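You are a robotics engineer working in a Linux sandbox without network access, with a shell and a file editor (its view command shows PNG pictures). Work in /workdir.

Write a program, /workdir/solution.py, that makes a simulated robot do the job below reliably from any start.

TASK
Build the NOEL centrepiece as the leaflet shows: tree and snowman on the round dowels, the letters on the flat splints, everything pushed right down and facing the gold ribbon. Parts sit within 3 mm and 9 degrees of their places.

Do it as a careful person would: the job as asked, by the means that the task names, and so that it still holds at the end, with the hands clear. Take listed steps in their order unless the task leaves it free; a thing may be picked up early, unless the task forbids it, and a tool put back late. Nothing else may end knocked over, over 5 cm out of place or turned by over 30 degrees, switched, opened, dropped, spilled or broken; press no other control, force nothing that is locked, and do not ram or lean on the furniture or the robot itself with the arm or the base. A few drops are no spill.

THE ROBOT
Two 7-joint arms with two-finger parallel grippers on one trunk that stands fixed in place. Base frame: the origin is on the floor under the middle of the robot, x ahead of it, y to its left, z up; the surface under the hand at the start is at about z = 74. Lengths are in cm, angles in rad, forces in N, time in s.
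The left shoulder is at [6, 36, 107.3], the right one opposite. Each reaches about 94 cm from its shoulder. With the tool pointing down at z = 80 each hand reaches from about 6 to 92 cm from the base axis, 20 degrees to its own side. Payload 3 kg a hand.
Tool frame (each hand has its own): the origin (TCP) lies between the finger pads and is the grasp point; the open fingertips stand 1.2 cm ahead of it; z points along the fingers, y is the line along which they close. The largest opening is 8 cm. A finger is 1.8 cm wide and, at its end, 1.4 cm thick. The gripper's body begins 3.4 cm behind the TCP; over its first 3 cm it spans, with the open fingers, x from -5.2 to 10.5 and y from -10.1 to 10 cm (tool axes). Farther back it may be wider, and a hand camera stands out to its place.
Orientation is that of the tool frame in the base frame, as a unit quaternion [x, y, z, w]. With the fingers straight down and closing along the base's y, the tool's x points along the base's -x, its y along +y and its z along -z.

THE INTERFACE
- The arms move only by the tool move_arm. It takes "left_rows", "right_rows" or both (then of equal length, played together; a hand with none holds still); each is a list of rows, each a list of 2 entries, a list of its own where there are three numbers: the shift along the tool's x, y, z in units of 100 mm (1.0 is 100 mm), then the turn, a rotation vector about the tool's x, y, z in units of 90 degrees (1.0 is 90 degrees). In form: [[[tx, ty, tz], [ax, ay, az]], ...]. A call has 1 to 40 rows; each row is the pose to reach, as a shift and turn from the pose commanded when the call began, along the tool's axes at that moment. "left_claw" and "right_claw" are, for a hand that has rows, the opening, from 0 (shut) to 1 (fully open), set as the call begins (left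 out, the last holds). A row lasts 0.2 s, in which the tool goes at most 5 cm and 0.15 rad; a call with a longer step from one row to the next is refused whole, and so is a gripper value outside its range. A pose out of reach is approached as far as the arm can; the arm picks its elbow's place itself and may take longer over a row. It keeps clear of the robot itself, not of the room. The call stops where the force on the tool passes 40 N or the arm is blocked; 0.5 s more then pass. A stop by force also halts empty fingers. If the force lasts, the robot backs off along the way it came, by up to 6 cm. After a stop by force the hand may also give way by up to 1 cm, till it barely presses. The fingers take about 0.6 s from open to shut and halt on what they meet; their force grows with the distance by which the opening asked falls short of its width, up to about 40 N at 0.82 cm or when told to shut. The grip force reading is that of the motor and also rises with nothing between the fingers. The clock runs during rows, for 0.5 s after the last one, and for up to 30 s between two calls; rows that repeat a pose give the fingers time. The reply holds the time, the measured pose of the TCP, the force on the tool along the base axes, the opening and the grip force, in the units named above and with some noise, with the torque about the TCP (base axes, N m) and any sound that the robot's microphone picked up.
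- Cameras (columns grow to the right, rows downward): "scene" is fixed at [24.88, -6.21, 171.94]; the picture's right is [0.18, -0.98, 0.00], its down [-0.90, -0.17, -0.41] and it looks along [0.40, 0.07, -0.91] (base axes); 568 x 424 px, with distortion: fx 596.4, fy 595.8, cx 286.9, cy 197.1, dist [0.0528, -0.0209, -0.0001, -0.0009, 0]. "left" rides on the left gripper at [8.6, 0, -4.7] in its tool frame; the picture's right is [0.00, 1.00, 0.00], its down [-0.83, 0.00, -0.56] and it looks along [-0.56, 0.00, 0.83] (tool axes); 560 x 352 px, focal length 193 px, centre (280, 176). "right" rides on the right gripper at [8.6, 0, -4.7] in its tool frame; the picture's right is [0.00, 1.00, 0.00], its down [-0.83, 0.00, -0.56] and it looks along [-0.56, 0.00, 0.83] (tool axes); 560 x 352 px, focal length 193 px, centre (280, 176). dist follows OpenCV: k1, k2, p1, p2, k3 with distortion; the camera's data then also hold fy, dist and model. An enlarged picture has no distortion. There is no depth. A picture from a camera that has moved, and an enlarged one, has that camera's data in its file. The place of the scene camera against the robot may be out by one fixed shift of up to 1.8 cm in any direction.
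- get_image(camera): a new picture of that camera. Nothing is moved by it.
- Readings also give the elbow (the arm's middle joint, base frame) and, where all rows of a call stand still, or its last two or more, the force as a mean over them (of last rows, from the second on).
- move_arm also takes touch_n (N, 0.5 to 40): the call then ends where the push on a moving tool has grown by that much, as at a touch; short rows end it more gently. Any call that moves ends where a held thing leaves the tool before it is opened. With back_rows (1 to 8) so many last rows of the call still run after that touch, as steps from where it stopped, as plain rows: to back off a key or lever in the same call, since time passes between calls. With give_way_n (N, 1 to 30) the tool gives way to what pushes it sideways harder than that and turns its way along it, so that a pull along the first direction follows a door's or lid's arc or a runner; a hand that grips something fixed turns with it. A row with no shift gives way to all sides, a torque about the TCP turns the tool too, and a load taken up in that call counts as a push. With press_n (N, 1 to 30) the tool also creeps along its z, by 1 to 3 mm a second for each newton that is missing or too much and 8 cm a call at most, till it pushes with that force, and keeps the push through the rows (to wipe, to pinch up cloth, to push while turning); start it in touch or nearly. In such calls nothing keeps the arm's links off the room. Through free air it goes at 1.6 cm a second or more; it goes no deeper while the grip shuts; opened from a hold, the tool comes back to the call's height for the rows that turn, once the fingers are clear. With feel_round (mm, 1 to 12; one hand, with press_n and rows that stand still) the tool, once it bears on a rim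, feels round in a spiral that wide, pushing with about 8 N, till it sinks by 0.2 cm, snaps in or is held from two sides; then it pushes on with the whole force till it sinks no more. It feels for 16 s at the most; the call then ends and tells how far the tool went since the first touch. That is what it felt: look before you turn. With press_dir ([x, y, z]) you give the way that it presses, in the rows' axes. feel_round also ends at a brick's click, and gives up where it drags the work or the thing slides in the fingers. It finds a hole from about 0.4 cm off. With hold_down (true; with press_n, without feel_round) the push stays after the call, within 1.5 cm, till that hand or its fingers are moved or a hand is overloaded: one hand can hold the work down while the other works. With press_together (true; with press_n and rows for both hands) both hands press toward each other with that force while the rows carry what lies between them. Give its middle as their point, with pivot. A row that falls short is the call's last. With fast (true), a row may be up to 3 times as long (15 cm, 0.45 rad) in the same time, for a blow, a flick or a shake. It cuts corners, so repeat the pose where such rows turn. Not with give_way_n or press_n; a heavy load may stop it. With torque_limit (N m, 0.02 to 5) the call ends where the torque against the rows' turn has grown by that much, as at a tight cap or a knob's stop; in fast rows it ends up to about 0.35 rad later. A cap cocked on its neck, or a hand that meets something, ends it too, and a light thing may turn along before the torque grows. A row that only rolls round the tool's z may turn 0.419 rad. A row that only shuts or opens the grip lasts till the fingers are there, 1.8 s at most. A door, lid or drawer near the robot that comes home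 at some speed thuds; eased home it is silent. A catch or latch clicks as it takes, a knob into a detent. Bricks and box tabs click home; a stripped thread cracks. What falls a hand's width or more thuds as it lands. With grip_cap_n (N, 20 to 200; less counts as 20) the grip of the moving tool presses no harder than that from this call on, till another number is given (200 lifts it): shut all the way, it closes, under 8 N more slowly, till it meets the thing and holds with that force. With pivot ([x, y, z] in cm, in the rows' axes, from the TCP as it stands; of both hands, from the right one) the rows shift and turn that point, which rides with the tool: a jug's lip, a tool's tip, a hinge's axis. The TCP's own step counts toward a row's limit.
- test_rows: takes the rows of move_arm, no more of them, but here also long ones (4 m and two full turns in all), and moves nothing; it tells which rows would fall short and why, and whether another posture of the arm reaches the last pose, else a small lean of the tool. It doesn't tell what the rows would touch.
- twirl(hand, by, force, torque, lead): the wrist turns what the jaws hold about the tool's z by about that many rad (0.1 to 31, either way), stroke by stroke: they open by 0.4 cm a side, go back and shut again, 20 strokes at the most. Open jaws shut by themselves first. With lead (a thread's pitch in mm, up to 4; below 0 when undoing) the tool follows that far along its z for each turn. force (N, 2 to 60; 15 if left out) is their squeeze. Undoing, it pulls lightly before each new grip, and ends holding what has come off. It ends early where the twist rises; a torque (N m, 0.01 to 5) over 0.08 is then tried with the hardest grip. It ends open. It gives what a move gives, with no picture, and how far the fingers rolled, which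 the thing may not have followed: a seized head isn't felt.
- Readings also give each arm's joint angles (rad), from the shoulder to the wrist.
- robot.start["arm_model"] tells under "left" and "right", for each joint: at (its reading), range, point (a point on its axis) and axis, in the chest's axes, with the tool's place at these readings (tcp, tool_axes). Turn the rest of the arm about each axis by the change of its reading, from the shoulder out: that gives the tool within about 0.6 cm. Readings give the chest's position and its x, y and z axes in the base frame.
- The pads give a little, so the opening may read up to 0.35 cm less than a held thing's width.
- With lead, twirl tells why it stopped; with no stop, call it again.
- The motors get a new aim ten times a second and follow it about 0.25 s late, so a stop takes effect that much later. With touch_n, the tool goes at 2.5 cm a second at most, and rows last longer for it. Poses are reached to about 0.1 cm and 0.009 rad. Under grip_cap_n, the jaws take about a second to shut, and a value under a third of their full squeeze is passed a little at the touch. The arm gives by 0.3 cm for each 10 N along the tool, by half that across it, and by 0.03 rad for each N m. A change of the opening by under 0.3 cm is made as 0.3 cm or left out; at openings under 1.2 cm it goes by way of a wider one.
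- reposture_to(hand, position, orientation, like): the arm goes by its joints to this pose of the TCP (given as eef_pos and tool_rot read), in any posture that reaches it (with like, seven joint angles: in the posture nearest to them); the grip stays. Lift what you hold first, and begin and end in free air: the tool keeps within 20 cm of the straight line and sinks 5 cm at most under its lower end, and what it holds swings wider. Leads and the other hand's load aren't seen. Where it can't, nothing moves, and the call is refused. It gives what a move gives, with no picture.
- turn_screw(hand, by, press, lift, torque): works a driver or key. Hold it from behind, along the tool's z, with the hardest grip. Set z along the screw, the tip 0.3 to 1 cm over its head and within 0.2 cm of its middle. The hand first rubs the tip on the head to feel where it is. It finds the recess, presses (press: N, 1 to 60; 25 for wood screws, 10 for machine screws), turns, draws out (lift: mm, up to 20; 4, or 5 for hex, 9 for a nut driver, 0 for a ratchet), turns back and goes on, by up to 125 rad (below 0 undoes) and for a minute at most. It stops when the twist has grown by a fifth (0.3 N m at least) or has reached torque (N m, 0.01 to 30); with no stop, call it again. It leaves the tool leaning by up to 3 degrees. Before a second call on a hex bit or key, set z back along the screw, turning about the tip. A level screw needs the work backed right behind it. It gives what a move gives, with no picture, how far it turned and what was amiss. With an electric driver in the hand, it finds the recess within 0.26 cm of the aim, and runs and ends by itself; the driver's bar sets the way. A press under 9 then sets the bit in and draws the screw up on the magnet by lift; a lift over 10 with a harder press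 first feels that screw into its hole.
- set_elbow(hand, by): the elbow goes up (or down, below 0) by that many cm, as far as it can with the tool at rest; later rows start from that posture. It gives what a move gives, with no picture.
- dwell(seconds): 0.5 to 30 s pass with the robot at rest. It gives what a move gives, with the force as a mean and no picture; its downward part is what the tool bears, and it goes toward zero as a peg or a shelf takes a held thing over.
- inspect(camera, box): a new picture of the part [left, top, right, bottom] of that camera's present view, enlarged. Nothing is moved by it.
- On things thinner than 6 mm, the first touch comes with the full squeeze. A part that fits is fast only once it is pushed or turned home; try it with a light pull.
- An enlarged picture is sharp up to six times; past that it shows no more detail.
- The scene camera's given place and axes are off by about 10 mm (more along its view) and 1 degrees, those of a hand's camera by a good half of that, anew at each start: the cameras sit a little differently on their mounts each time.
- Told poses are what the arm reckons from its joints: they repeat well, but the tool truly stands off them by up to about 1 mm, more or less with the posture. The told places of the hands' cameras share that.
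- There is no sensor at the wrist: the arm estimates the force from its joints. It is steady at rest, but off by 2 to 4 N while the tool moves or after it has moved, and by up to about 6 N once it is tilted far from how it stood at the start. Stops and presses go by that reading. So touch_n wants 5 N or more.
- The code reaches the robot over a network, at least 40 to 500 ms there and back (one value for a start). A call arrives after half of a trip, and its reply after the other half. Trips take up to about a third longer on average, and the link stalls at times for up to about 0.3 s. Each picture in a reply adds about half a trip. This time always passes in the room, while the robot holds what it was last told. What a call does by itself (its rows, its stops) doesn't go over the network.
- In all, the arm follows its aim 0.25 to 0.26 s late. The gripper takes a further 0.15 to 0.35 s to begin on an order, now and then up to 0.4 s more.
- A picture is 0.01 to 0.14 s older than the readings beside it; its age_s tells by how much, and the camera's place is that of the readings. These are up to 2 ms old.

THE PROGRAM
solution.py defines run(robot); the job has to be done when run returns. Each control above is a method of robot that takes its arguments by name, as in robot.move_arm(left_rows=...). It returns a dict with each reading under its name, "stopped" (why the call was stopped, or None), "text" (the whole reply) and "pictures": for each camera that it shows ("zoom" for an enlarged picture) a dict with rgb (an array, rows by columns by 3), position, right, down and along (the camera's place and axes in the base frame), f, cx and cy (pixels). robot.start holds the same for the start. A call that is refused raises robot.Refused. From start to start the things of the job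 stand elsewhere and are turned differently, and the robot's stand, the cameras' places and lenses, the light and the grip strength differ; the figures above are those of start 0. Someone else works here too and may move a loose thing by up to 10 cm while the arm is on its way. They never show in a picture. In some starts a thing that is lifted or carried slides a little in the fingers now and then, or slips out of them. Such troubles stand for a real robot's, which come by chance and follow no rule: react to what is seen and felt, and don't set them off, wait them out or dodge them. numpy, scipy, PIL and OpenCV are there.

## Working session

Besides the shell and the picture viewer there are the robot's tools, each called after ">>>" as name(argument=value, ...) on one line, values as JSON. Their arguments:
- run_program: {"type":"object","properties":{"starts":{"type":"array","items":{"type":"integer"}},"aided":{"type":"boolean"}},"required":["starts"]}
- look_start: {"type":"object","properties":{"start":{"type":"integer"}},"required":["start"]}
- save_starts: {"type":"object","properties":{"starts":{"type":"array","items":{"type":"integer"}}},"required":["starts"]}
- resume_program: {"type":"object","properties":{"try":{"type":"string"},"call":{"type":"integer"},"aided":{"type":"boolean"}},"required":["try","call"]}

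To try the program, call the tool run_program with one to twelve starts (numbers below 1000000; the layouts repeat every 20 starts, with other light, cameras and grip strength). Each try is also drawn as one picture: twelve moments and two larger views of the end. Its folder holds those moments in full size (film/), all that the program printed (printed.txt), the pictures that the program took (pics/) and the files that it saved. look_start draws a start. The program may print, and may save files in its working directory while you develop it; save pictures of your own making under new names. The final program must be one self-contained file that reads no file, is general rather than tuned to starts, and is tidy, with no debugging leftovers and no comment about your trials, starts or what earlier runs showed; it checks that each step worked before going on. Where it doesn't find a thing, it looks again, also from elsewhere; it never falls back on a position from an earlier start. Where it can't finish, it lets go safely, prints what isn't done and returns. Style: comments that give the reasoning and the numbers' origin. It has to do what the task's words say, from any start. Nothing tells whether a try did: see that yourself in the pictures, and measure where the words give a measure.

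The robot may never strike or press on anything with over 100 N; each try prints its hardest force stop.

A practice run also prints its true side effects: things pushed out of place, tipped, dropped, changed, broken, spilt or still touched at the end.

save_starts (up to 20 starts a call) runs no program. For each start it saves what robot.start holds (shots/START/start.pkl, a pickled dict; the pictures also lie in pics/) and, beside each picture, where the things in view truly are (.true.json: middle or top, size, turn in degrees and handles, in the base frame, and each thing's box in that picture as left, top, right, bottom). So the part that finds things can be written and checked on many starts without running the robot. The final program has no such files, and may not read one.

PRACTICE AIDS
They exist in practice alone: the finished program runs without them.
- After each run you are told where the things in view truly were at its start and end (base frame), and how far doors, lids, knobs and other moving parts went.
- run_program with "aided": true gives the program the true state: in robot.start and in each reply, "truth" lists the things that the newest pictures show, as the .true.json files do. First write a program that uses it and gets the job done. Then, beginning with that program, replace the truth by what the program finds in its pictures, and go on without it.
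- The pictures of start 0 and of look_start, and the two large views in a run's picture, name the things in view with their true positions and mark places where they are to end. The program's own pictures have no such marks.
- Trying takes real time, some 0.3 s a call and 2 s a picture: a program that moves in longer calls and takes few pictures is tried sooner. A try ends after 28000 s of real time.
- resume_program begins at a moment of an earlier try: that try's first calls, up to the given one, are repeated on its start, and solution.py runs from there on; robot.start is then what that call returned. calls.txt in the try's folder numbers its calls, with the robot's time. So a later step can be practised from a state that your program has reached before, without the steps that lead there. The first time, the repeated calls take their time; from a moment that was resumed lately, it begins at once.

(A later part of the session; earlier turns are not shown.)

```bash
cd /workdir/dev; wc -l src/*.py; cat src/g_job.py
```

```text
    86 src/a_head.py
   146 src/b_shape.py
    70 src/b_yparts.py
   192 src/c_view.py
   118 src/c_wsearch.py
   123 src/c_xplinth.py
   215 src/d_arm.py
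    64 src/d_hand.py
   366 src/e_bench.py
   198 src/f_plan.py
   659 src/g_job.py
  2237 total
# ---------------------------------------------------------------- the job

BERTH = 1.5  # what the hand and its load keep from all things on their way
HOVER = 6.0  # from here the camera shows a part with its neighbours
TOUCH_FORCE = 8.0  # twice the error of the force reading
# Hand poses for calibration, over the plinth: x, y to the arm's side, z, yaw to that side, pitch.
# Turns about all axes tell the camera's place on the hand from the plinth's place.
CALIBRATION = ((-8, 9, 17, 0, 0), (0, 5, 17, 1.2, 0), (3, 0, 16, 0, 0.3), (-1, -9, 16, -0.2, 0),
               (-7, 0, 16, 0, -0.35), (0, -5, 17, -1.3, 0), (2, 0, 17, -2.9, 0))
# Where to aim again after a miss, along and across the pads. Along them the camera has to judge
# distance, and errs twice as much. A slot takes its splint from 0.9 mm off, or 2 mm lengthwise.
NUDGES = ((0, 0), (0.1, 0.06), (-0.1, -0.06), (0.1, -0.06), (-0.1, 0.06), (0, 0), (0.2, 0), (-0.2, 0))
MOST_STEPS = 14  # for one part


def viewpoint(target, yaw, back, height, lean=(0, 0, 0)):
    """The tool pose that has the camera so far back from and over a target."""
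    tool = tool_pose((0, 0, 0), yaw, lean)
    return shifted(tool, target + turn(EZ * yaw) @ (-back, 0, height) - apply(tool, MOUNT[:3, 3]))


def around(points, margin):
    """The points, each moved out by a margin along every axis."""
    return (np.reshape(points, (-1, 1, 3)) + margin * np.vstack([np.eye(3), -np.eye(3)])).reshape(-1, 3)


class Job:
    def __init__(self, robot):
        self.arms = []
        self.arms += [Arm(robot, name, self.arms) for name in ("left", "right")]
        self.bench, self.active = None, self.arms[0]

    # ------------------------------------------------------------ getting about

    def route(self, arm, start, goal, load, relief):
        """Up, across as low as is clear, and down."""
        points = hand_points(arm.width, load.grip.width if load else FULL_OPENING)
        if load:
            points = np.vstack([points, apply(load.pose, load.part.shape.skin)])
        path = [start, *arm.between(start, [goal], 1.0, 0.08)]
        height = BERTH + max(p[2, 3] + relief.rise(apply(p, points), BERTH) for p in path)
        return [at_height(p, max(p[2, 3], height)) for p in (start, goal)]

    def over(self, arm, goal):
        """The way from here to a goal, or to as near over it as is clear."""
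        return self.route(arm, arm.aim, goal, arm.load, self.bench.relief())

    def park(self, arm):
        """Puts a hand high and out to its side, where the other arm never needs the room. A load stays over the board."""
        home = tool_pose((54, 26 * arm.side, 106) if arm.load else (38, 54 * arm.side, 122))
        if gap(arm.aim, home)[0] > 2:
            way = self.over(arm, home) if self.bench else (at_height(arm.aim, 108), home)
            arm.attempt(*way if arm.reaches(*way) else [at_height(arm.aim, 112)])
        if arm.twist() > 0.45 or gap(arm.aim, home)[0] > 2:
            arm.untwist(home)
        if gap(arm.aim, home)[0] > 2:
            raise Mishap(f"the {arm.name} arm can't get out of the way")

    def travel(self, arm, goal, **options):
        """Goes the way over to a goal, from a fresh posture if the present one would meet a joint's stop."""
        if not arm.reaches(*self.over(arm, goal)):
            self.park(arm)
            if not arm.reaches(*self.over(arm, goal)):
                raise Mishap("it is out of reach")
        arm.move(*self.over(arm, goal), **options)

    def call(self, arm):
        """Makes room for an arm."""
        self.active = arm
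        for other in self.arms:
            if other is not arm or arm.twist() > 0.75 and not arm.load:
                self.park(other)

    # ------------------------------------------------------------ looking

    def find_plinth(self):
        for x, y in ((36, 24), (46, 20), (30, 30)):
            for arm in self.arms:
                arm.move(at_height(arm.aim, 112), tool_pose((x, y * arm.side, 112)))
            plinth = guess_plinth([arm.picture() for arm in self.arms])
            if plinth is not None:
                yield plinth

    def calibrate(self, arm, plinth):
        """Finds the camera's mount and white from the plinth's holes. Returns the plinth's pose, or None."""
        self.call(arm)
        views, pixels = [], []
        for x, y, z, yaw, pitch in CALIBRATION:
            goal = tool_pose(plinth[:3, 3] + (x, y * arm.side, z), yaw * arm.side, EY * pitch)
            if arm.reaches(goal):
                arm.move(goal)
                views.append(arm.picture(around(apply(plinth, PLINTH.corners * (1, 1, 0)), 0.5)))
        # The plinth's outline looks the same from both ends; its holes don't.
        flips = [(p, [match_holes(view, p) for view in views]) for p in (plinth, plinth @ pose(axes=turn(EZ * np.pi)))]
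        plinth, matches = max(flips, key=lambda flip: sum(score for _, score in flip[1]))
        pixels = [holes for holes, _ in matches]
        if np.isfinite(pixels).sum() < 2 * 20:
            return None
        mount, plinth, miss = calibrate(views, pixels, plinth)
        if miss > 0.08:
            return None
        arm.mount, arm.gains = mount, white_gains(views, plinth)
        return plinth

    def nearest_arm(self, point):
        return min(self.arms, key=lambda arm: np.linalg.norm(arm.shoulder - point))

    def look_round(self, arm, target, back=14, height=30, turned=0.0, points=None):
        """Views of a place from four sides: wide ones, or enlarged to some points."""
        self.call(arm)
        views, outward = [], unit(np.cross(EZ, target - arm.shoulder))
        for yaw in (-3.0, -1.55, 0, 1.4):
            # A lean moves the wrist 7 cm from or to the shoulder, and the lens is wide enough for it.
            for lean in (0, 0.35, -0.35):
                goal = viewpoint(target, (yaw + turned) * arm.side, back, height, outward * lean)
                way = self.over(arm, goal) if self.bench else [at_height(arm.aim, goal[2, 3]), goal]
                if arm.reaches(*way):
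                    arm.move(*way)
                    views.append(arm.panorama() if points is None else arm.picture(points))
                    break
        return views

    def prepare(self):
        """Calibrates both cameras on the plinth, and finds everything else with them."""
        for guess in self.find_plinth():
            views, plinths = [], []
            for arm in self.arms:
                plinths.append(self.calibrate(arm, guess))
                if plinths[-1] is None:
                    break
                views += self.look_round(arm, apply(plinths[-1], (4, 0, BOARD_TOP)) + EY * 23 * arm.side)
            else:
                self.bench = Bench(pose(np.mean(plinths, 0)[:3, 3], plinths[0][:3, :3]))
                self.bench.find(views)
                return
        raise Mishap("the plinth was not found")

    def find_missing(self):
        """Looks for what is missing: where it was last, then all over, from new sides each time.
        Returns whether all is found."""
        bench = self.bench
        sides = [apply(bench.frame, (4, y, BOARD_TOP)) for y in (23, -23, 0)]
        for (turned, back, height), side in itertools.product(((0, 14, 28), (0.5, 10, 22), (-0.5, 16, 34)), (None, *sides)):
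            missing = [thing for thing in bench.things if thing.pose is None]
            last = [np.r_[thing.last_place[:2], sides[0][2]] for thing in missing if thing.last_place is not None]
            for target in last[:1] if side is None else [side] * bool(missing):
                bench.find(self.look_round(self.nearest_arm(target), target, back, height, turned))
        return all(thing.pose is not None for thing in bench.things)

    def circle(self, arm, part):
        """Close views of a part from four sides, low enough to show a ball's beads."""
        return self.look_round(arm, part.place(), 11, 13, points=around(apply(part.pose, part.shape.corners), 1.0))

    def study(self, part):
        """Looks at a loose part closely, and searches anew if it isn't as it seemed from afar."""
        bench, place = self.bench, part.place()
        arm = self.nearest_arm(place)
        views = self.circle(arm, part)
        if len(views) < 2:
            return
        placed, score = bench.refined(part, part.pose, views)
        if score > 1.4 * bench.SURE:
            part.pose = bench.settled(part, placed)
            return
        views = self.look_round(arm, place, 9, 18)
        part.lose()
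        bench.find(views)
        if part.pose is None:
            part.mirages.append(place)
            raise Mishap("it is not where it seemed to be")

    def views_of(self, arm, points, tool):
        """Close views of points from both sides of a tool pose, and from more nearly above. The arm
        keeps its posture, so its small errors are the same in these views as in the work that follows."""
        views = []
        for x, y in ((0, 4), (-6, 0), (0, -4)):
            way = self.over(arm, shifted(tool, (tool[:3, :2] @ (x, y)) * (1, 1, 0)))
            if arm.reaches(*way):
                arm.move(*way)
                views.append(arm.picture(points))
        return views

    def in_hand(self, arm, rises=(0,)):
        """The pose of the held part in the tool frame. It may have ridden up by one of the rises,
        or else have sunk by its weight, or have slid or turned between the pads."""
        part, grip, last = arm.load
        if not arm.holds():
            raise Mishap("it is not in the hand")
        view = arm.picture(around(apply(arm.measured @ last, part.shape.corners), 1.0))
        # The pads give by 1 mm for each 10 N. A rigid part gets the same leeway in its width as
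        # foam does, or the blur of its edges would pass for a change of distance.
        squash = min((arm.width + 0.01 * arm.squeeze) / grip.width, 1) if part.foam else 1
        pads = pose(EZ * PAD_MIDDLE)
        turns = [EY * 0, EY * 0.2, EY * -0.2] + [EZ * 0.25, EZ * -0.25] * (part.shape.paint == "white")
        guesses = [shifted(view.tool @ last, EZ * rise) for rise in (*rises, -0.5, -1)]
        if part.shape is not SPLINT:  # that is so thin that it looks the same anywhere along the line of sight
            guesses += [view.tool @ pads @ pose((x, 0, z), turn(turned)) @ inverse(pads) @ last
                        for turned, x, z in itertools.product(turns, (0, 0.6, -0.6), (0, 0.6, -0.6, 1.2, -1.2))]
        held, best, full = last, 0, None
        for count, guess in enumerate(guesses, 1):
            placed, score, seen = self.bench.fit(
                part, guess, [view], spread=(0.15, 0.08, 0.12, 0.02, 0.06, 0.05), axes=view.tool[:3, :3],
                pivot=apply(inverse(last), EZ * PAD_MIDDLE), squash=(squash, 0.04), slack=1e-3)
            full = full or seen
            if full < 2.5 * part.shape.radius:  # its neighbours hide it
                break
            # A pose that hides the part behind the fingers has few edges to get wrong.
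            merit = score * min(1.2 * seen / full, 1) - 0.06 * (count > len(rises))
            if merit > best + 0.01:
                held, best = inverse(view.tool) @ placed, merit
            if count >= len(rises) and best > (0.88 if part.shape.paint in ("red", "wood") else 0.72):
                break
        else:
            if best < 0.3:
                raise Mishap("it can't be made out in the hand")
        distance, angle = gap(held, last)
        if distance > 0.3 or angle > 0.1:
            arm.load = Load(part, grip, held)
        # The squash draws a slot that is off the middle of the grip towards it.
        return pose(held[:3, 3] * (1, squash, 1), held[:3, :3])

    def sight(self, arm, part, hover):
        """Where a part's hole opens, or its peg ends, as this hand sees it."""
        bench, peg = self.bench, part.peg
        mouth = apply(bench.frame, part.seat + EZ * part.depth)
        views = self.views_of(arm, around(mouth, 2.5 if peg else 1.5), hover)
        if peg:
            placed, score, seen = bench.fit(peg, peg.pose, views, spread=(0.3, 0.3, 0.1, 0.03, 0.03, 0.05),
                                            pivot=EZ * peg.height, slack=0.02)
            if seen > 1 and score < 0.3:
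                peg.lose()
                peg.done = False
                raise Mishap(f"{peg.name} is not in its place")
            peg.pose = placed
            return apply(placed, EZ * peg.height)
        seen = [hole_near(view, mouth) for view in views]
        return np.mean([point for point in seen if point is not None] or [mouth], 0)

    def examine(self, part):
        """Looks at a part on its seat from the front. It is done if it sits as it should."""
        bench, guess = self.bench, part.pose
        for arm, yaw in itertools.product(sorted(self.arms, key=lambda arm: arm is not self.active), (0, 0.6, -0.6)):
            self.call(arm)
            views = self.views_of(arm, around(apply(guess, part.shape.corners), 1.0), viewpoint(part.place(), yaw, 11, 13))
            if len(views) > 1:
                break
        fits = [bench.fit(part, shifted(guess, EZ * z), views, spread=(0.25, 0.25, 0.3, 0.05, 0.05, 0.15), slack=0.02)
                for z in np.arange(0, part.slide + 1.1, 0.5)]
        placed, score, _ = max(fits, key=lambda entry: entry[1])
        part.done, found = False, score > 1.2 * bench.SURE
        if found:
            part.pose = placed
            part.pose = bench.refined(part, placed, views + (self.circle(arm, part) if part.ball else []))[0]
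        if not found or not bench.threaded(part):
            part.lose()
            raise Mishap("it is not on its seat")
        faults = bench.faults(part)
        part.done = not faults
        if faults:
            print(f"{part.name}: it is " + " and ".join(faults))

    # ------------------------------------------------------------ handling

    def feasible(self, plans, limit=np.inf):
        """The best of the plans that its arm can follow all the way."""
        tried = []
        for plan in plans:
            arm, part = plan.arm, plan.part
            grasp, release = plan.start @ plan.grip.tool, shifted(plan.goal @ plan.grip.tool, EZ * plan.rise)
            if plan.cost > limit or len(tried) == 15:
                break
            if any(other is arm and gap(grasp, a)[1] + gap(release, b)[1] < 0.2 for other, a, b in tried):
                continue
            tried.append((arm, grasp, release))
            self.call(arm)
            load, hover = Load(part, plan.grip, inverse(plan.grip.tool)), shifted(release, EZ * (part.depth + 4 - plan.rise))
            if arm.reaches(*self.over(arm, shifted(grasp, EZ * HOVER)), grasp,
                           *self.route(arm, grasp, hover, load, self.bench.relief(part)), release):
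< truncated lines 291-382 >
... 3 N. Where it holds the fingers off their aim with more, they hunt later on: ask for less.
            held_off = arm.width > shut + 0.05 and arm.squeeze > 3.4 and grip.width - shut > 0.4
            if not tries_left or steady and not held_off and arm.holds() and abs((held @ grip.tool)[0, 3]) < 0.5:
                return
            if held_off:
                shut = min(shut + 0.15 * (grip.width - grip.shut), grip.width - 0.22)
            arm.claw(plan.opening)
            part.pose, arm.load = shifted(stood, (arm.measured @ held - stood)[:3, 3] * (1, 1, 0)), None

    def pick(self, plan):
        arm = plan.arm
        self.approach(plan)
        if not plan.part.fallen() and plan.part.pose[2, 3] < self.bench.frame[2, 3] - 1:
            plan.part.origin = plan.part.pose
        self.take(plan)
        arm.move(shifted(arm.aim, EZ * 3), step=0.5, touch_n=2 * TOUCH_FORCE)
        arm.move(*self.over(arm, arm.aim))
        self.in_hand(arm)

    def present(self, giver):
        """Holds a part out for the other hand. Returns that hand's plan and where it has to grasp."""
        part, grip, _ = giver.load
        planner, back, refused = Planner(self.bench, self.arms, part), pose(EZ * -STAND_OFF), set()
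        for _ in range(5):  # it may slide on the way, and the robot has its own idea of how near its hands may come
            self.park(giver)
            held = self.in_hand(giver)
            meetings = [(tool, plan) for _, tool, plan in planner.meetings(giver, grip, held) if id(plan.grip) not in refused]
            for tool, plan in meetings[:90:3]:
                grasp = tool @ held @ plan.grip.tool
                if plan.arm.reaches(grasp @ back, grasp) and giver.reaches(*self.over(giver, tool), tool @ back):
                    break
            else:
                break
            giver.move(*self.over(giver, tool))
            seen = self.in_hand(giver)
            if not plan.arm.reaches(grasp @ back, grasp):
                refused.add(id(plan.grip))
            elif gap(seen, held)[0] < 0.25:
                return plan, giver.measured @ seen @ plan.grip.tool
        raise Mishap("the hands can't meet")

    def hand_over(self, giver):
        """Passes the held part to the other hand, in a grip that has it upright. Returns that hand's plan."""
        plan, grasp = self.present(giver)
        taker, part = plan.arm, plan.part
        # The full squeeze would pull foam out of the other hand, and a slight one would lose it. As far as both
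        # close the same way, it is narrow from the giver's squash, and springs back more slowly than it falls.
        shut = min(plan.grip.shut or np.inf, plan.grip.width - 0.5) if part.foam else 0
        squash = 1 - (giver.width - 0.1) / giver.load.grip.width
        try:
            taker.move(grasp @ pose(EZ * -STAND_OFF), grasp @ pose(EZ * -4), opening=plan.opening)
            taker.move(grasp, step=0.5, touch_n=TOUCH_FORCE)
            taker.close(shut * (1 - squash * (giver.measured[:3, 1] @ grasp[:3, 1]) ** 2), plan.grip.width)
            if not taker.holds():
                raise Mishap("the other hand missed it")
        except Mishap:
            taker.claw(plan.opening)
            self.withdraw(taker)
            raise
        giver.claw(giver.load.grip.width + 2 * LET_GO)
        giver.load, taker.load = None, Load(part, plan.grip, inverse(plan.grip.tool))
        self.withdraw(giver)
        if part.foam and not plan.grip.shut:
            taker.close(0, plan.grip.width)
        self.call(taker)
        self.park(taker)
        self.in_hand(taker)
        return plan

    def withdraw(self, arm):
        """Takes an empty hand back along its fingers, and out of the way."""
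        arm.attempt(arm.aim @ pose(EZ * -3), step=0.8)
        arm.attempt(arm.aim @ pose(EZ * (3 - STAND_OFF)))
        self.park(arm)

    def let_go(self, arm, placed):
        part, grip, _ = arm.load
        arm.claw(grip.width + 2 * LET_GO)
        part.pose, arm.load = placed, None
        arm.move(shifted(arm.aim, EZ * 3), step=0.8)

    def line_up(self, arm, entry):
        """Brings the held part just over an entry. Returns the aim for the tool, in the part's frame.
        The arm stops up to 1 mm off its aim, but by much the same all the way down: that is allowed for."""
        allowance = np.zeros(3)
        for height in (1.2, 0.65, 0.3):
            held = self.in_hand(arm) if height > 0.5 else held
            target = shifted(entry, EZ * height)
            arm.move(shifted(target, allowance) @ inverse(held), step=1.5, touch_n=TOUCH_FORCE)
            allowance += (target - arm.measured @ held)[:3, 3] * (1, 1, 0)
        return inverse(entry) @ shifted(entry, allowance) @ inverse(held)

    def sink(self, arm, goal, tool, way):
        """Pushes the held part down its last way to a pose. Returns whether it went on rather than
        stood on a rim: then it rides up in the fingers before the arm feels it, so the picture decides."""
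        arm.attempt(at_height(goal @ tool, arm.aim[2, 3]), goal @ tool, step=0.12, touch_n=1.25 * TOUCH_FORCE)
        placed = arm.measured @ self.in_hand(arm, (0, way / 2, way))
        x, y, z = (placed - goal)[:3, 3]
        return z < way - 0.17 and tilt_of(placed) < 0.2 and (np.hypot(x, y) < 0.3 or not arm.load.part.peg)

    def insert(self, plan):
        arm, part, grip, seat = plan.arm, plan.part, plan.grip, plan.goal
        planner = Planner(self.bench, [arm], part)
        for _ in NUDGES:
            hover = shifted(seat @ inverse(arm.load.pose), EZ * (part.depth + 4))
            along, across = NUDGES[part.aims % len(NUDGES)]
            nudge = along * np.cross(EZ, hover[:3, 1]) + across * hover[:3, 1]
            entry = pose(self.sight(arm, part, hover) + nudge * (1, 1, 0), seat[:3, :3])
            self.travel(arm, hover)
            tool = self.line_up(arm, entry)
            # A loose dowel is drawn upright by what goes onto it; a splint stays as it was seen.
            end = seat if part.peg and part.peg.shape is DOWEL else at_height(entry, seat[2, 3])
            rise = planner.release(arm, end @ tool, grip, part.slide)[1]
            if rise > part.slide + 0.3:
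                raise Mishap("it has slid too far in the fingers")
            part.aims += 1
            if self.sink(arm, shifted(entry, -EZ * 0.55), tool, 0.55):
                # Squashed foam has a narrow hole, and would jam on the peg and ride up in a light grip.
                if grip.shut and arm.width < grip.width - 0.45:
                    arm.claw(grip.width - 0.3)
                # Where the hand has room, go 1 mm past the seat: the arm's give makes that 3 N.
                last = shifted(end, EZ * (min(rise, part.slide) or -0.1))
                arm.attempt(last @ tool, step=0.25, touch_n=1.5 * TOUCH_FORCE)
                # What is not well in its hole would topple. What pinches its peg drops on as it springs back.
                if part.depth > HOLE_DEPTH or self.sink(arm, last, tool, part.depth if part.peg else 0.8):
                    return self.let_go(arm, end)
            arm.move(at_height(arm.aim, hover[2, 3]), step=1.0)
            self.in_hand(arm)
        raise Mishap("it won't go on")

    def adjust(self, plan):
        """Turns a part that is on its peg and pushes it down, in a grip too loose to narrow its hole."""
        arm, part, grip = plan.arm, plan.part, plan.grip
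        self.approach(plan)
        arm.close(grip.width - 0.35 if part.foam else 0, grip.width)
        arm.load = Load(part, grip, inverse(arm.measured) @ part.pose)
        goal = shifted(plan.goal, EZ * (plan.rise or -0.1) + (part.pose - plan.goal)[:3, 3] * (1, 1, 0)) @ inverse(arm.load.pose)
        # Turned on what lies under it, it would take that along.
        lifted = shifted(arm.aim, EZ * 0.15)
        arm.attempt(lifted, at_height(goal, lifted[2, 3]), goal, step=0.25, touch_n=1.5 * TOUCH_FORCE)
        self.let_go(arm, plan.goal)

    def put_right(self, part):
        """Adjusts a part, without lifting off what may sit on it. If there is no way,
        it stays where it is good enough; else it may have been misjudged."""
        height = (part.pose - self.bench.seat(part))[2, 3]
        plan = self.feasible(plan for plan in Planner(self.bench, self.arms, part).to_seat(part.pose) if plan.rise < height + 0.4)
        if not plan or part.steps > MOST_STEPS / 2:
            part.most_turn = MOST_TURN
        if not self.bench.faults(part):
            part.done = True
        elif plan:
            self.adjust(plan)
        else:
            part.lose()

    def set_down(self, plan):
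        arm, goal = plan.arm, shifted(plan.goal, EZ * plan.rise)
        for _ in ("across", "down"):
            self.travel(arm, goal @ inverse(arm.load.pose))
        tool = goal @ inverse(self.in_hand(arm))
        arm.move(at_height(tool, arm.aim[2, 3]), shifted(tool, EZ * 0.8), step=1.5, touch_n=TOUCH_FORCE)
        arm.attempt(tool, step=0.15, touch_n=TOUCH_FORCE)
        self.let_go(arm, plan.goal)
        plan.part.moved = True

    def drag(self, part):
        """Slides or rolls a part into the open. Returns whether there was a way. Foam clings to the ground
        as much as to the fingers, so unless it rolls it has to be pushed; the rest goes under the fingertips."""
        planner, pushed = Planner(self.bench, self.arms, part), part.foam and not part.ball
        for arm, tool, shift in itertools.islice(planner.pushes() if pushed else planner.drags(), 0, 100, 5):
            self.call(arm)
            way = self.over(arm, shifted(tool, EZ * HOVER))
            if arm.reaches(*way, tool, shifted(tool, shift)):
                arm.move(*way, opening=0)
                views = [arm.picture(around(apply(part.pose, part.shape.corners), 1.5))]
                seen = inverse(part.pose) @ tool
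                if not self.bench.refit(part, views):
                    raise Mishap("it has moved")
                tool = pose((part.pose @ seen)[:3, 3], tool[:3, :3])
                arm.move(at_height(tool, arm.aim[2, 3]), shifted(tool, EZ * 0.6), step=1.0, touch_n=TOUCH_FORCE)
                if pushed:
                    arm.attempt(tool, shifted(tool, shift), step=0.2, touch_n=TOUCH_FORCE)
                else:
                    arm.attempt(shifted(tool, EZ * -0.3), step=0.06, touch_n=TOUCH_FORCE)
                    arm.attempt(arm.aim, arm.aim, shifted(arm.aim, shift), step=0.2, press_n=TOUCH_FORCE)
                part.lose()
                part.moved = False
                arm.move(shifted(arm.aim, EZ * 3), step=0.5)
                return True
        return False

    def put_away(self, arm):
        """Puts the held part back where it stood, or stands it on a free spot, or else lays it there."""
        part, grip, held = arm.load
        planner = Planner(self.bench, [arm], part)
        spots = planner.free_spots()
        goals = [(0, part.origin, 0)] if part.origin is not None else []
        goals += [(0.5, goal, 0) for spot in spots for goal in planner.stood_on(spot) if part.stances]
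        goals += [(9, part.shape.set_on(spot, axes), 1.5) for spot in spots for axes in turns_about_z(DOWN @ held[:3, :3], 8)]
        releases = [(cost, goal, *planner.release(arm, goal @ inverse(held), grip, fall)) for cost, goal, fall in goals]
        self.call(arm)
        for plan in by_cost(Plan(cost + more, arm, part, grip, 0, None, goal, rise) for cost, goal, more, rise in releases):
            tool = shifted(plan.goal, EZ * plan.rise) @ inverse(held)
            if arm.reaches(*self.over(arm, tool), tool):
                return self.set_down(plan)
        raise Mishap("there is no place to put it")

    @staticmethod
    def give_up_load(arm):
        arm.load.part.last_place = arm.measured[:3, 3]
        arm.claw(arm.load.grip.width + 2 * LET_GO)
        arm.load = None

    def recover(self):
        """After a mishap: lifts the hands clear and frees them."""
        for arm in self.arms:
            for again in (False, True):
                if arm.load and not arm.holds():
                    self.give_up_load(arm)
                with contextlib.suppress(Mishap):
                    arm.attempt(*self.over(arm, arm.aim))
                    if again and (arm.load or arm.twist() > 0.45):
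                        self.park(arm)
                    if arm.load:
                        self.put_away(arm)
            if arm.load:
                self.give_up_load(arm)

    # ------------------------------------------------------------ the whole

    def step(self, part):
        """Does the next thing for a part, as it stands now. The next step checks that."""
        bench = self.bench
        if not bench.threaded(part) and (part.ball or part.steps > 1):
            self.study(part)
        if bench.threaded(part):
            self.examine(part)
        if part.done:
            return
        if bench.threaded(part):
            return self.put_right(part)
        plan = self.next_step(part)
        if not plan and part.fallen() and self.drag(part):
            return
        plan = plan or self.clearing(part, np.inf)  # more than one neighbour may have to go
        if not plan:
            raise Mishap("there is no room for a grip")
        self.pick(plan)
        if plan.goal is plan.start:
            plan = self.hand_over(plan.arm)
            if part.foam:  # a squash that suits a hand-over is too deep for its hole
                return self.put_away(plan.arm)
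        if gap(plan.goal, bench.seat(plan.part))[0] < 0.01:
            self.insert(plan)
        else:
            self.set_down(plan)

    def build(self):
        """Works on the first part that isn't done, until all are. Returns whether they are."""
        while part := next((part for part in self.bench.parts if not part.done), None):
            part.steps += 1
            try:
                if part.steps > MOST_STEPS or not self.find_missing():
                    return False
                self.step(part)
            except Mishap as mishap:
                print(f"{part.name}: {mishap}")
                self.recover()
        return True

    def work(self):
        try:
            self.prepare()
            built = self.build()
            # Later work may have disturbed what was done before: go over all that shows once more.
            for part in self.bench.parts:
                if built and part.peg:
                    part.done, part.most_turn, part.steps = False, MOST_TURN, 0
                    built = self.build()
            for arm in self.arms:
                self.park(arm)
        except Mishap as mishap:
            print(f"Stopped: {mishap}")
        undone = [part.name for part in self.bench.parts if not part.done] if self.bench else ["all"]
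        print("Not done: " + ", ".join(undone) if undone else "The centrepiece is built.")


def run(robot):
    Job(robot).work()
```

```bash
cd /workdir/dev; sed -n 288,385p src/g_job.py
```

```text
            legs = [(first, planner.to_seat(first[0].goal)) for first in firsts]
            for first, second in sorted(filter(all, legs), key=lambda leg: leg[0][0].cost + 2 * leg[1][0].cost)[:3]:
                plan = first[0].cost < limit and self.feasible(second, limit) and self.feasible(first, limit)
                if plan:
                    return plan
        return None

    def clearing(self, part, limit):
        """A plan that takes the neighbour away that hinders the fingers most."""
        options = []
        for other in self.bench.loose_near(part, 12):
            planner = Planner(self.bench, self.arms, part, other)
            cost = next((plan.cost for plan in itertools.chain(planner.to_seat(part.pose), planner.relays())), np.inf)
            if cost <= limit:
                options.append((cost, np.linalg.norm(other.place() - part.place()), other))
        for *_, other in sorted(options, key=lambda option: option[:2]):
            mover = Planner(self.bench, self.arms, other)
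            goals = [goal for spot in mover.free_spots(8) if np.linalg.norm(spot - part.place()) > 10
                     for goal in mover.stood_on(spot)]
            plan = self.feasible(mover.plans(mover.grasps(other.pose, other.grips), goals), limit)
            if plan:
                return plan
        return None

    def shifting(self, planner):
        """A plan that lays a part in the open, where more grips have room. It lies as it does now,
        but for a ball: that can only be seated by its sides, so these are brought level."""
        part = planner.part
        spots, stances = [s for s in planner.free_spots() if np.linalg.norm(s - part.place()) > 5], [part.pose[:3, :3]]
        if part.ball:
            spots, stances = spots[:1], [turn(swing(down, -EZ)) for down in spiral(60) if abs(down[1]) < 0.4 and down[0] > -0.6]
        goals = [part.shape.set_on(spot, axes) for spot in spots for stance in stances for axes in turns_about_z(stance, 8)]
        return self.feasible(planner.plans(planner.grasps(part.pose, part.grips + part.spares)[:40], goals, 1.0))

    def next_step(self, part):
        """The plan that seats a part. Where that is tight or out of reach, one that makes it much easier, or None."""
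        planner = Planner(self.bench, self.arms, part)
        plan = self.feasible(planner.to_seat(part.pose))
        if not plan or plan.cost > 3.2 and not part.moved:
            limit = plan.cost - 1.2 if plan else 100
            plan = (self.feasible(planner.relays(), limit) or part.stances and self.detour(planner, limit)
                    or self.clearing(part, limit) or plan or (None if part.moved else self.shifting(planner)))
        return plan

    def approach(self, plan):
        """Brings the open fingers round a part."""
        arm, part, grip, bench = plan.arm, plan.part, plan.grip, self.bench
        part.pose = plan.start
        self.call(arm)
        self.travel(arm, shifted(part.pose @ grip.tool, EZ * HOVER), opening=plan.opening)
        # Someone may have moved things meanwhile: look before going down, and again before closing.
        wide, views = arm.picture(), [arm.picture(around(apply(part.pose, part.shape.corners), 1.5))]
        if not all([*(bench.refit(other, [wide], False) for other in bench.loose_near(part, 14)), bench.refit(part, views)]):
            raise Mishap("something has been moved")
        grasp = part.pose @ grip.tool
        # From so near, things are known twice as well as when the grip was chosen.
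        if Planner(bench, [arm], part).has_room(grasp, grip, plan.opening, Relief([(part.shape, part.pose)], 0), 0.5):
            arm.move(at_height(grasp, arm.aim[2, 3]), shifted(grasp, EZ * 4))
            if not arm.attempt(grasp, step=0.5, touch_n=TOUCH_FORCE) or arm.measured[2, 3] < grasp[2, 3] + 0.2:
                return
        part.forgo(grip)
        raise Mishap("the fingers have no room")

    def take(self, plan):
        """Closes on a part, anew until the grip is steady and central: a ball may dodge the pads."""
        arm, part, grip = plan.arm, plan.part, plan.grip
        shut = grip.shut
        for tries_left in reversed(range(5 if shut else 1)):
            if not self.bench.refit(part, [arm.picture(around(apply(part.pose, part.shape.corners), 0.8))]):
                raise Mishap("it has moved")
            shift = (part.pose @ grip.tool - arm.measured)[:3, 3] * (1, 1, 0)
            if np.linalg.norm(shift) > 0.08:
                arm.move(shifted(arm.aim, shift), step=0.3)
            # A lying stick is lower than a picture is exact: its grips stop short of it.
            if not part.stances and np.linalg.norm(apply(grip.tool, EZ * PAD_MIDDLE)[:2]) > 0.5:
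                arm.attempt(arm.aim @ pose(EZ * 0.8), step=0.04, touch_n=TOUCH_FORCE)
            stood, steady = part.pose, arm.close(shut, grip.width)
            # The jaws centre the part and square it to the pads.
            slid = (inverse(arm.measured) @ stood @ grip.tool)[:3, 3] * (1, 0, 1)
            arm.load = Load(part, grip, pose(slid) @ inverse(grip.tool))
            part.lose()
            held = self.in_hand(arm) if arm.holds() or not tries_left else arm.load.pose
            # Foam yields at 2 to 3 N. Where it holds the fingers off their aim with more, they hunt later on: ask for less.
            held_off = arm.width > shut + 0.05 and arm.squeeze > 3.4 and grip.width - shut > 0.4
            if not tries_left or steady and not held_off and arm.holds() and abs((held @ grip.tool)[0, 3]) < 0.5:
                return
            if held_off:
                shut = min(shut + 0.15 * (grip.width - grip.shut), grip.width - 0.22)
            arm.claw(plan.opening)
            part.pose, arm.load = shifted(stood, (arm.measured @ held - stood)[:3, 3] * (1, 1, 0)), None

    def pick(self, plan):
        arm = plan.arm
        self.approach(plan)
        if not plan.part.fallen() and plan.part.pose[2, 3] < self.bench.frame[2, 3] - 1:
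            plan.part.origin = plan.part.pose
        self.take(plan)
        arm.move(shifted(arm.aim, EZ * 3), step=0.5, touch_n=2 * TOUCH_FORCE)
```

```bash
cd /workdir/dev; cat src/e_bench.py
```

```text
# ---------------------------------------------------------------- what is on the table

UPRIGHT = [np.eye(3)]
LEANING = UPRIGHT + turns_about_z(turn(EX * 0.42), 8)  # a flat part may lie across the board's edge
ALL_ROUND = np.arange(24) * np.pi / 12
ACROSS, ALONG = (np.pi / 2, -np.pi / 2), (0, np.pi)  # closing on a part's front and back, or on its sides
PITCHES = np.radians((0, 12, -12, 24, -24, 36, -36, 48, -48, 58, -58))
HOLE_DEPTH = 2.1
MOST_TURN = 0.15  # the task's 9 degrees, less what a fit may be out

Grip = namedtuple("Grip", "tool width shut cost")  # the tool's pose in the part's frame


def grips(point, bearings, width, squash=None, cost=0.0, facing=0.0, pitches=PITCHES, short=0.0):
    """Ways to close across a width with the pads' middle at a point of a part, or so far short of it.
    Foam is squashed by so much; without a squash the jaws shut with their least force. Facing
    is the cost of a camera that can't see the part's front."""
    found = []
    for bearing, pitch in itertools.product(bearings, pitches):
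        axes = turn(EZ * bearing) @ turn(EY * pitch) @ DOWN
        found.append(Grip(pose(point - (PAD_MIDDLE + short) * axes[:, 2], axes), width, width - squash if squash else 0,
                          cost + facing * (1 - np.cos(bearing)) / 2))
    return found


def any_way(point, bearings, width, squash=None, cost=0.0, short=0.0):
    """Grips from all round their closing line, for a part that has fallen. Where it lies aslant,
    one finger would reach the ground first, so there are also some with just the fingertips."""
    return [grip for less in (0, 0.4)
            for grip in grips(point, bearings, width, squash, cost + 2 * less, pitches=ALL_ROUND, short=short + less)]


def along_line(point, line, *details):
    """The same for a closing line that need not be level in the part's frame."""
    return [grip._replace(tool=pose(point, turn(swing(EY, line))) @ grip.tool) for grip in any_way(np.zeros(3), (0,), *details)]


class Thing:
    """Something to be found in the pictures. Its pose is None as long as that is unknown."""

    def __init__(self, name, shape, stances):
        self.name, self.shape, self.stances = name, shape, stances
        self.pose = self.last_place = None
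        self.mirages = []  # places where it seemed to be, until a closer look

    def place(self):
        """Where its middle is, or was last."""
        return self.last_place if self.pose is None else apply(self.pose, self.shape.middle)

    def lose(self):
        self.last_place, self.pose = self.place(), None


class Part(Thing):
    """A piece of the kit. Its seat is in the plinth's frame, on a peg or in a hole. It fits in
    that many turns (symmetry), and may be let go that far over its seat to slide down (slide).
    Its grips serve to seat it, its spare grips only to take it up and pass it on."""

    def __init__(self, name, shape, stances, symmetry, holds, spares, seat, peg=None, slide=0.0, foam=True):
        super().__init__(name, shape, stances)
        self.symmetry, self.grips, self.spares, self.seat = symmetry, holds, spares, np.asarray(seat, float)
        self.peg, self.slide, self.foam = peg, slide, foam
        self.height, self.ball = shape.corners[:, 2].max(), shape.paint == "white"
        # How far it travels from its first touch of the peg or the hole to its seat.
        self.depth = peg.seat[2] + peg.height - self.seat[2] if peg else HOLE_DEPTH
        self.done = self.moved = False
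        self.most_turn = 0.07 if self.ball else 0.11  # later work may turn it, and bar the way to a ball
        self.origin = None  # where it last stood on the board
        self.steps = self.aims = 0

    def turns(self, placed):
        """The poses that look the same as this one."""
        return [pose(placed[:3, 3], placed[:3, :3] @ axes) for axes in turns_about_z(np.eye(3), self.symmetry)]

    def end_for_end(self, placed):
        """A stick looks the same that way round, too."""
        return placed @ pose(EZ * self.height, turn(EY * np.pi))

    def forgo(self, grip):
        """Drops a grip that has failed; there are many like it."""
        self.grips, self.spares = ([other for other in group if other is not grip] for group in (self.grips, self.spares))

    def fallen(self):
        return tilt_of(self.pose) > (0.3 if self.ball else 0.6)


def tier(name, shape, level, dowel):
    # The pads have to reach the rim, which is only 0.7 high. A deep squash squeezes big round
    # parts out sideways, so these get about 3 N. The palm meets the dowel before the lower tiers
    # are down: once they are 1.5 cm on, they slide the rest.
    width = 2 * shape.corners[:, 0].max()
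    squash = min(0.18 * width, 0.8) if width > 3 else None
    holds = grips(EZ * 1.2, ALL_ROUND, width, squash) + grips(EZ * 1.45, ALL_ROUND, width, squash, 0.5)
    spares = any_way(EZ * 0.1, ALL_ROUND, width, squash or 0.5)
    return Part(name, shape, LEANING, 24, holds, spares, HOLES[0] + EZ * level, dowel, slide=7.3 - level)


def ball(name, shape, level, dowel, slide):
    """A ball is held across its middle. Fallen, any line through it will do that misses its flat ends."""
    middle, width = shape.pieces[0].middle, 2 * shape.corners[:, 1].max()
    # The squeeze turns it to the nearest eighth of a turn from its front. With another part on it,
    # only the fingertips get at it, from far aside: that will do to turn it.
    holds = [grip for k, bearing in enumerate(ALL_ROUND) for grip in grips(middle, [bearing], width, 1.0, 2 * (k % 3 > 0), 0.8)]
    holds += grips(middle, ALL_ROUND[::3], width, 1.0, 5, pitches=PITCHES[-2:], short=0.8)
    spares = [grip for line in spiral(80) if abs(line[2]) < 0.8 for grip in along_line(middle, line, width, 1.0)]
    if shape is HEAD:  # the nose has to be between the pads, or beside them
        holds, spares = ([grip for grip in group if abs(grip.tool[0, 1]) < 0.72 or abs(grip.tool[0, 0]) > 0.55]
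                         for group in (holds, spares))
    return Part(name, shape, UPRIGHT, 1, holds, spares, HOLES[1] + EZ * level, dowel, slide=slide)


def letter(name, shape, symmetry, splint, tops, sides):
    """A letter is seated by its faces at one of its tops. Its slot is only a fifth wider than the splint,
    so the squash has to be slight. Under whole pads the foam then yields at 2 N and creeps out; with its
    top edge on the pads it keeps its shape, and is held with 5 N. By its sides (middle, height, width)
    it holds only with a squash that shortens its slot too much, unless they are close together."""
    holds = [grip for u in tops for z in (5.6, 5.9) for grip in grips((0, -u, z), ACROSS, 2.0, 0.15, 0.2 * abs(u) + z - 5.6)]
    inside = shape.core[np.unique(shape.core[:, 1:].round(), axis=0, return_index=True)[1]]
    spares = [grip for _, y, z in inside if z < 3 for grip in any_way((0, y, z), ACROSS, 2.0, 0.6)]
    spares += [grip for u in tops for line in (EZ, -EZ) for grip in along_line((0, -u, 3.1), line, 6.2, 0.85, 0.6, 0.3)]
    for u, z, width in sides:
        holds += grips((0, -u, z), ALONG, width, 0.15, 0.6) if width < 3 else []
        spares += any_way((0, -u, z), ALONG, width, 0.85 if width > 3 else 0.45, 0.3, short=0.3)
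    stances = turns_about_z(np.eye(3), 30 // symmetry, 2 * np.pi / symmetry)
    return Part(name, shape, stances, symmetry, holds, spares, splint.seat + EZ * HOLE_DEPTH, splint)


def stick(name, shape, symmetry, holds, heights, hole, slide):
    """Where it lies, the fingertips stop over it and feel the rest of their way down."""
    spares = [grip for z in heights for bearings, width in zip((ACROSS, ALONG), np.ptp(shape.corners, axis=0))
              for grip in grips(EZ * z, bearings, width, pitches=ACROSS, short=1.05)]
    return Part(name, shape, [], symmetry, holds, spares, hole - EZ * HOLE_DEPTH, slide=slide, foam=False)


def kit():
    """The parts in the leaflet's order. Among the splints and the letters that is free: the palm
    has no room beside the snowman, so the splint and the letter there are held by their sides,
    which needs an empty rack for the one and no neighbour for the other."""
    dowels = [stick(f"the {name}'s dowel", DOWEL, 24, grips(EZ * 8.8, ALL_ROUND, 0.6), (3.5, 5, 2), hole, 0.5)
              for name, hole in zip(("tree", "snowman"), HOLES)]
    splint_holds = grips(EZ * 3.0, ACROSS, 0.3) + grips(EZ * 3.0, ALONG, 0.8, cost=0.8)
    n, o, e, l = (stick(f"the {name}'s splint", SPLINT, 2, splint_holds, (0.4,), hole, 0.6)
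                  for name, hole in zip("NOEL", HOLES[2:]))
    tiers = [tier(f"the {size} tier", shape, 2 * k, dowels[0])
             for k, (size, shape) in enumerate(zip(("largest", "large", "small", "smallest"), TIERS))]
    star = Part("the star", STAR, turns_about_z(np.eye(3), 12, np.pi), 2,
                [grip for y, z in ((0, 3.2), (0, 3.7), (0.7, 3.4), (-0.7, 3.4))
                 for grip in grips((0, y, z), ACROSS, 1.0, cost=abs(y) + z - 3.2)],
                any_way(EZ * 0.7, np.add.outer(ALONG, (0, 0.1, -0.1)).ravel(), 2.24, short=0.35) + any_way(EZ * 0.2, ACROSS, 2.0, cost=0.3),
                HOLES[0] + EZ * 8, dowels[0], foam=False)
    body, head = ball("the body", BODY, 0, dowels[1], 4.0), ball("the head", HEAD, 4.5, dowels[1], 0.5)
    hat = Part("the hat", HAT, LEANING, 24,
               grips(EZ * 1.4, ALL_ROUND, 2.22) + grips(EZ * 1.7, ALL_ROUND, 2.22, cost=0.3),
               any_way(EZ * -0.25, ALL_ROUND, 3.4, 0.7) + any_way(EZ * 1.6, ALL_ROUND, 2.22, cost=0.2),
               HOLES[1] + EZ * 8, dowels[1])
    return [*dowels, *tiers, star, body, head, hat, o, n, e, l,
            letter("the N", LETTER_N, 1, n, (0, 3.6), ((1.8, 5.0, 5.1), (1.8, 1.5, 5.1))),
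            letter("the L", LETTER_L, 1, l, (-1.4,), ((-1.4, 5.2, 1.6), (0, 0.75, 4.4), (-1.4, 2.6, 1.6))),
            letter("the O", LETTER_O, 2, o, (0, -0.8, 0.8), ((0, 4.0, 5.1), (0, 2.2, 5.1))),
            letter("the E", LETTER_E, 1, e, (0, -1.35, 1.35), ((0, 5.3, 4.5), (0, 0.75, 4.5)))]


def overlap(a, b):
    """Whether two (shape, pose) pairs claim the same room. A thin shape also fits just inside
    the edge of a thick one of its paint, as a splint does in its rack."""
    (one, here), (other, there) = a, b
    middle = apply(inverse(there) @ here, one.middle)
    if np.linalg.norm(middle - other.middle) > one.radius + other.radius:
        return False
    return (other.holds(apply(inverse(there) @ here, one.core)) or one.holds(apply(inverse(here) @ there, other.core))
            or len(one.pieces) == 1 and any(piece.paint == one.paint and piece.distance(middle) < 0.05 for piece in other.pieces))


class Bench:
    """Where everything stands, as last seen."""
    CELL = 0.3
    SURE = 0.45  # a shape is there if this share of its edges shows; chance gives up to about a third

    def __init__(self, plinth):
        self.frame = pose(plinth[:3, 3], turn(EZ * yaw_of(plinth)))
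        self.parts = kit()
        self.leaflet = Thing("the leaflet", LEAFLET, [turn(EZ * yaw) for yaw in np.radians(np.arange(-21, 22, 1.5))])
        stances = turns_about_z(np.eye(3), 18, np.pi)
        # Each rack with what it holds and where.
        self.racks = [(Thing("the dowels' rack", DOWEL_RACK, stances), DOWEL, (1.92, -1.92)),
                      (Thing("the splints' rack", SPLINT_RACK, stances), SPLINT, (-3.9, -1.3, 1.3, 3.9))]
        self.things = [self.leaflet, *(rack for rack, _, _ in self.racks), *self.parts]

    def solids(self, *but):
        """The shape and pose of all that is known."""
        return [(BOARD, self.frame), (PLINTH, self.frame)] + [
            (thing.shape, thing.pose) for thing in self.things if thing.pose is not None and thing not in but]

    def relief(self, *but):
        return Relief(self.solids(*but), self.frame[2, 3] + TABLE_TOP)

    def off_board(self, points):
        """How far points lie outside the board, seen from above; below 0 if they are over it."""
        return np.max(np.abs(apply(inverse(self.frame), points)[..., :2] - (3, 0)) - (15, 38), -1)

    def cells(self, low, high, cell):
        """Points on the table, the board and the plinth, in a rectangle of the plinth's frame."""
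        grid = np.mgrid[low[0]:high[0]:cell, low[1]:high[1]:cell, :1].reshape(3, -1).T
        off_board, off_plinth = self.off_board(apply(self.frame, grid)), np.max(np.abs(grid[:, :2]) - (6.2, 12.8), 1)
        levels = ((TABLE_TOP, off_board > -1), (BOARD_TOP, (off_board < 1) & (off_plinth > 0)), (0, off_plinth < 1))
        return apply(self.frame, np.vstack([grid[where] + EZ * z for z, where in levels]))

    def seat(self, part):
        return self.frame @ pose(part.seat)

    def loose_near(self, part, distance):
        """The parts near one that stand free on the table."""
        return [other for other in self.parts if other.stances and not other.done and other is not part
                and other.pose is not None and np.linalg.norm(other.place() - part.place()) < distance]

    def turned(self, part):
        """How far a part is from facing the ribbon."""
        return min(abs(wrap(yaw_of(p) - yaw_of(self.frame))) for p in part.turns(part.pose)) if part.symmetry < 3 else 0

    def threaded(self, part):
        """Whether a part is on its peg or in its hole. A letter that is back to front has to come off again."""
        x, y, z = apply(inverse(self.frame), part.pose[:3, 3]) - part.seat
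        return (np.hypot(x, y) < 0.7 and -0.5 < z < part.depth - 0.2 and tilt_of(part.pose) < 0.35
                and (part.shape.paint != "red" or self.turned(part) < 1))

    def fit(self, thing, guess, views, **options):
        return fit(thing.shape, guess, views, self.solids(thing, self.leaflet)[1:], **options)

    def rests(self, shape, placed, relief):
        """Whether a shape lies on what is under it, with its weight between the points that bear."""
        points = apply(placed, shape.skin)
        gaps = points[:, 2] - relief.heights(points, 0.125)
        bearing = points[gaps < max(gaps.min(), -0.2) + 0.25] - points.mean(0)
        return gaps.min() < 0.5 and (bearing @ lathe([(1, 0)], 12).T).max(0).min() > -0.15

    def guesses(self, thing, cells, views):
        """Rough poses, in batches from the likely to the unlikely. A part that has gone from where it was
        may have fallen on any side, or against something, and seldom lands far off."""
        shape, standing = thing.shape, search(thing.shape, thing.stances, cells, views)
        if thing not in self.parts or thing.last_place is None or thing.ball:
            yield standing
            return
        near = np.linalg.norm((cells - thing.last_place)[:, :2], axis=1) < 18
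        lying = stances_on(resting_sides(shape), shape, thing.symmetry)
        yield standing + search(shape, lying, cells[near], views)
        yield search(shape, stances_on(spiral(80), shape, thing.symmetry), cells[near], views)
        yield search(shape, lying, cells[~near], views)

    def candidates(self, thing, cells, views):
        """Scored poses for a thing that clash with nothing known."""
        shape, relief, found = thing.shape, self.relief(), []
        for batch in self.guesses(thing, cells, views):
            for guess in batch:
                chosen = best_views(views, apply(guess, shape.middle))
                placed, score, seen = self.fit(thing, guess, chosen, spread=(0.5, 0.5, 0.5, 0.2, 0.2, 0.2))
                score -= 0.15 * (not self.rests(shape, placed, relief))
                if (score > self.SURE and seen > 3 * shape.radius
                        and not any(overlap((shape, placed), solid) for solid in self.solids())
                        and not any(np.linalg.norm(apply(placed, shape.middle) - place) < 1 for place in thing.mirages)):
                    found.append((score, thing, placed))
            if any(entry[0] > 1.6 * self.SURE for entry in found):
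                break
        return sorted(found, key=lambda entry: -entry[0])[:6]

    def find_leaflet(self, views):
        cells = self.cells((24, -20), (44, 20), 0.5)
        fits = [fit(LEAFLET, guess, views, reaches=(1, 0.6, 0.3, 0.2), spread=(1, 1, 0.1, 0.005, 0.005, 0.05))
                for guess in search(LEAFLET, self.leaflet.stances, cells, views, tile=40)]
        placed, score, _ = max(fits, key=lambda entry: entry[1], default=(None, 0, 0))
        if score > self.SURE:
            self.leaflet.pose = placed

    def find_in_racks(self, views):
        for rack, shape, places in self.racks:
            sticks = [part for part in self.parts if part.shape is shape]
            for guess in (rack.pose @ pose((0, y, 0)) for y in places if rack.pose is not None):
                missing = next((part for part in sticks if part.pose is None), None)
                if missing and not any(part.pose is not None and overlap((shape, guess), (shape, part.pose)) for part in sticks):
                    placed, score, _ = self.fit(missing, guess, best_views(views, apply(guess, shape.middle)),
                                                spread=(0.1, 0.1, 0.1, 0.04, 0.04, 0.05), pivot=np.zeros(3))
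                    if score > self.SURE:
                        missing.pose = placed

    def find_on_seats(self, views):
        """A part that was lost sight of may be on its seat after all."""
        for part in self.parts:
            if part.pose is None and part.last_place is not None and (not part.peg or part.peg.done):
                chosen = best_views(views, apply(self.seat(part), part.shape.middle))
                fits = [self.fit(part, shifted(self.seat(part), EZ * z), chosen, spread=(0.2, 0.2, 0.3, 0.05, 0.05, 0.15))
                        for z in np.arange(0, part.depth, 0.5)]
                placed, score, seen = max(fits, key=lambda entry: entry[1])
                if score > 1.3 * self.SURE and seen > 3 * part.shape.radius:
                    part.pose = self.refined(part, placed, chosen)[0]

    def find(self, views):
        """Looks for all that is missing. A small letter or tier also fits on a bigger one, so things of
        one paint are shared out among their candidates together."""
        if self.leaflet.pose is None:
            self.find_leaflet(views)
        # Whatever moved one thing may have moved others. Past 35 cm a view is out by more than they may have.
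        for thing in self.things[1:]:
            if thing.pose is not None and thing.stances and not getattr(thing, "done", False):
                near = [view for view in best_views(views, thing.place()) if view.scale(thing.place()) > view.f / 35]
                self.refit(thing, near * (len(near) > 1), False)
        self.find_on_seats(views)
        self.find_in_racks(views)
        missing = [thing for thing in self.things[1:] if thing.pose is None and (thing.stances or thing.last_place is not None)]
        ground = self.cells((-18, -50), (32, 50), self.CELL)
        tops = np.c_[ground[:, :2], self.relief(self.leaflet).heights(ground)]  # what falls may land on another thing
        ground = np.vstack([ground, tops[tops[:, 2] > ground[:, 2] + 1]])
        for paint in dict.fromkeys(thing.shape.paint for thing in missing):
            cells = painted_cells(paint, ground, views, self.CELL, self.solids())
            options = [self.candidates(thing, cells, views) for thing in missing if thing.shape.paint == paint]
            shares = ([entry for entry in share if entry] for share in itertools.product(*([*o, None] for o in options)))
            for share in sorted(shares, key=lambda share: -sum(entry[0] for entry in share)):
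                if not any(overlap((a.shape, here), (b.shape, there))
                           for (_, a, here), (_, b, there) in itertools.combinations(share, 2)):
                    for _, thing, placed in share:
                        thing.pose = placed
                    break
        for thing in (thing for thing in missing if thing.pose is not None):
            thing.pose = self.settled(thing, self.refined(thing, thing.pose, best_views(views, thing.place()))[0])
        self.find_in_racks(views)

    def refined(self, thing, placed, views):
        """A pose that is nearly right, fitted closely, and its score."""
        def closely(guess):
            return self.fit(thing, guess, views, reaches=(0.25, 0.15, 0.1), spread=(0.2, 0.2, 0.2, 0.1, 0.1, 0.1), slack=0.03)[:2]

        shape = thing.shape
        if shape.paint == "red":  # half a turn out, a letter still fits with two thirds of its edges
            twins = [closely(placed @ pose(shape.middle, turn(half)) @ pose(-shape.middle)) for half in np.pi * np.eye(3)]
            placed = max((placed, closely(placed)[1] + 0.03), *twins, key=lambda entry: entry[1])[0]
        if shape.paint in ("white", "red"):  # a ball over its hole is on its dowel
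            placed = best_turn(shape, placed, views, self.solids(thing), np.hypot(*(placed - self.seat(thing))[:2, 3]) < 0.7)
        return closely(placed)

    @staticmethod
    def settled(thing, placed):
        """A thing that seems to lean by under 7 degrees stands upright. A round one that doesn't
        is taken to have its y axis level, as its grips are laid out from there."""
        if not thing.stances and placed[2, 2] < 0:
            placed = thing.end_for_end(placed)
        axes, up = placed[:3, :3], placed[:3, 2]
        if tilt_of(placed) < 0.12:
            axes = turn(EZ * yaw_of(placed))
        elif getattr(thing, "symmetry", 1) > 2:
            level = unit(np.cross(EZ, up + 1e-6 * EX))
            axes = np.c_[np.cross(level, up), level, up]
        return squared(pose(apply(placed, thing.shape.middle), axes) @ pose(-thing.shape.middle))

    def refit(self, thing, views, close=True):
        """Fits a thing where it last stood. Returns whether it is there; one that is hidden is taken to be."""
        placed, score, seen = self.fit(thing, thing.pose, views, spread=(0.3, 0.3, 0.07, 0.03, 0.03, 0.1), slack=0.02)
        if seen > 2 * thing.shape.radius:
            if score < 0.75 * self.SURE:
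                thing.lose()
            elif close or gap(placed, thing.pose)[0] > 0.3:
                thing.pose = placed
        return thing.pose is not None

    def faults(self, part):
        """What is wrong with a part's pose. A fit may be out by 2 mm, and nothing on its peg is as far off as 3."""
        off = apply(inverse(self.frame), part.place()) - part.seat - part.shape.middle
        return [text for text, wrong in (("not pushed down", abs(off[2]) > 0.3), ("off its place", np.hypot(*off[:2]) > 0.45),
                                         ("turned", self.turned(part) > part.most_turn), ("leaning", tilt_of(part.pose) > 0.14)) if wrong]
```

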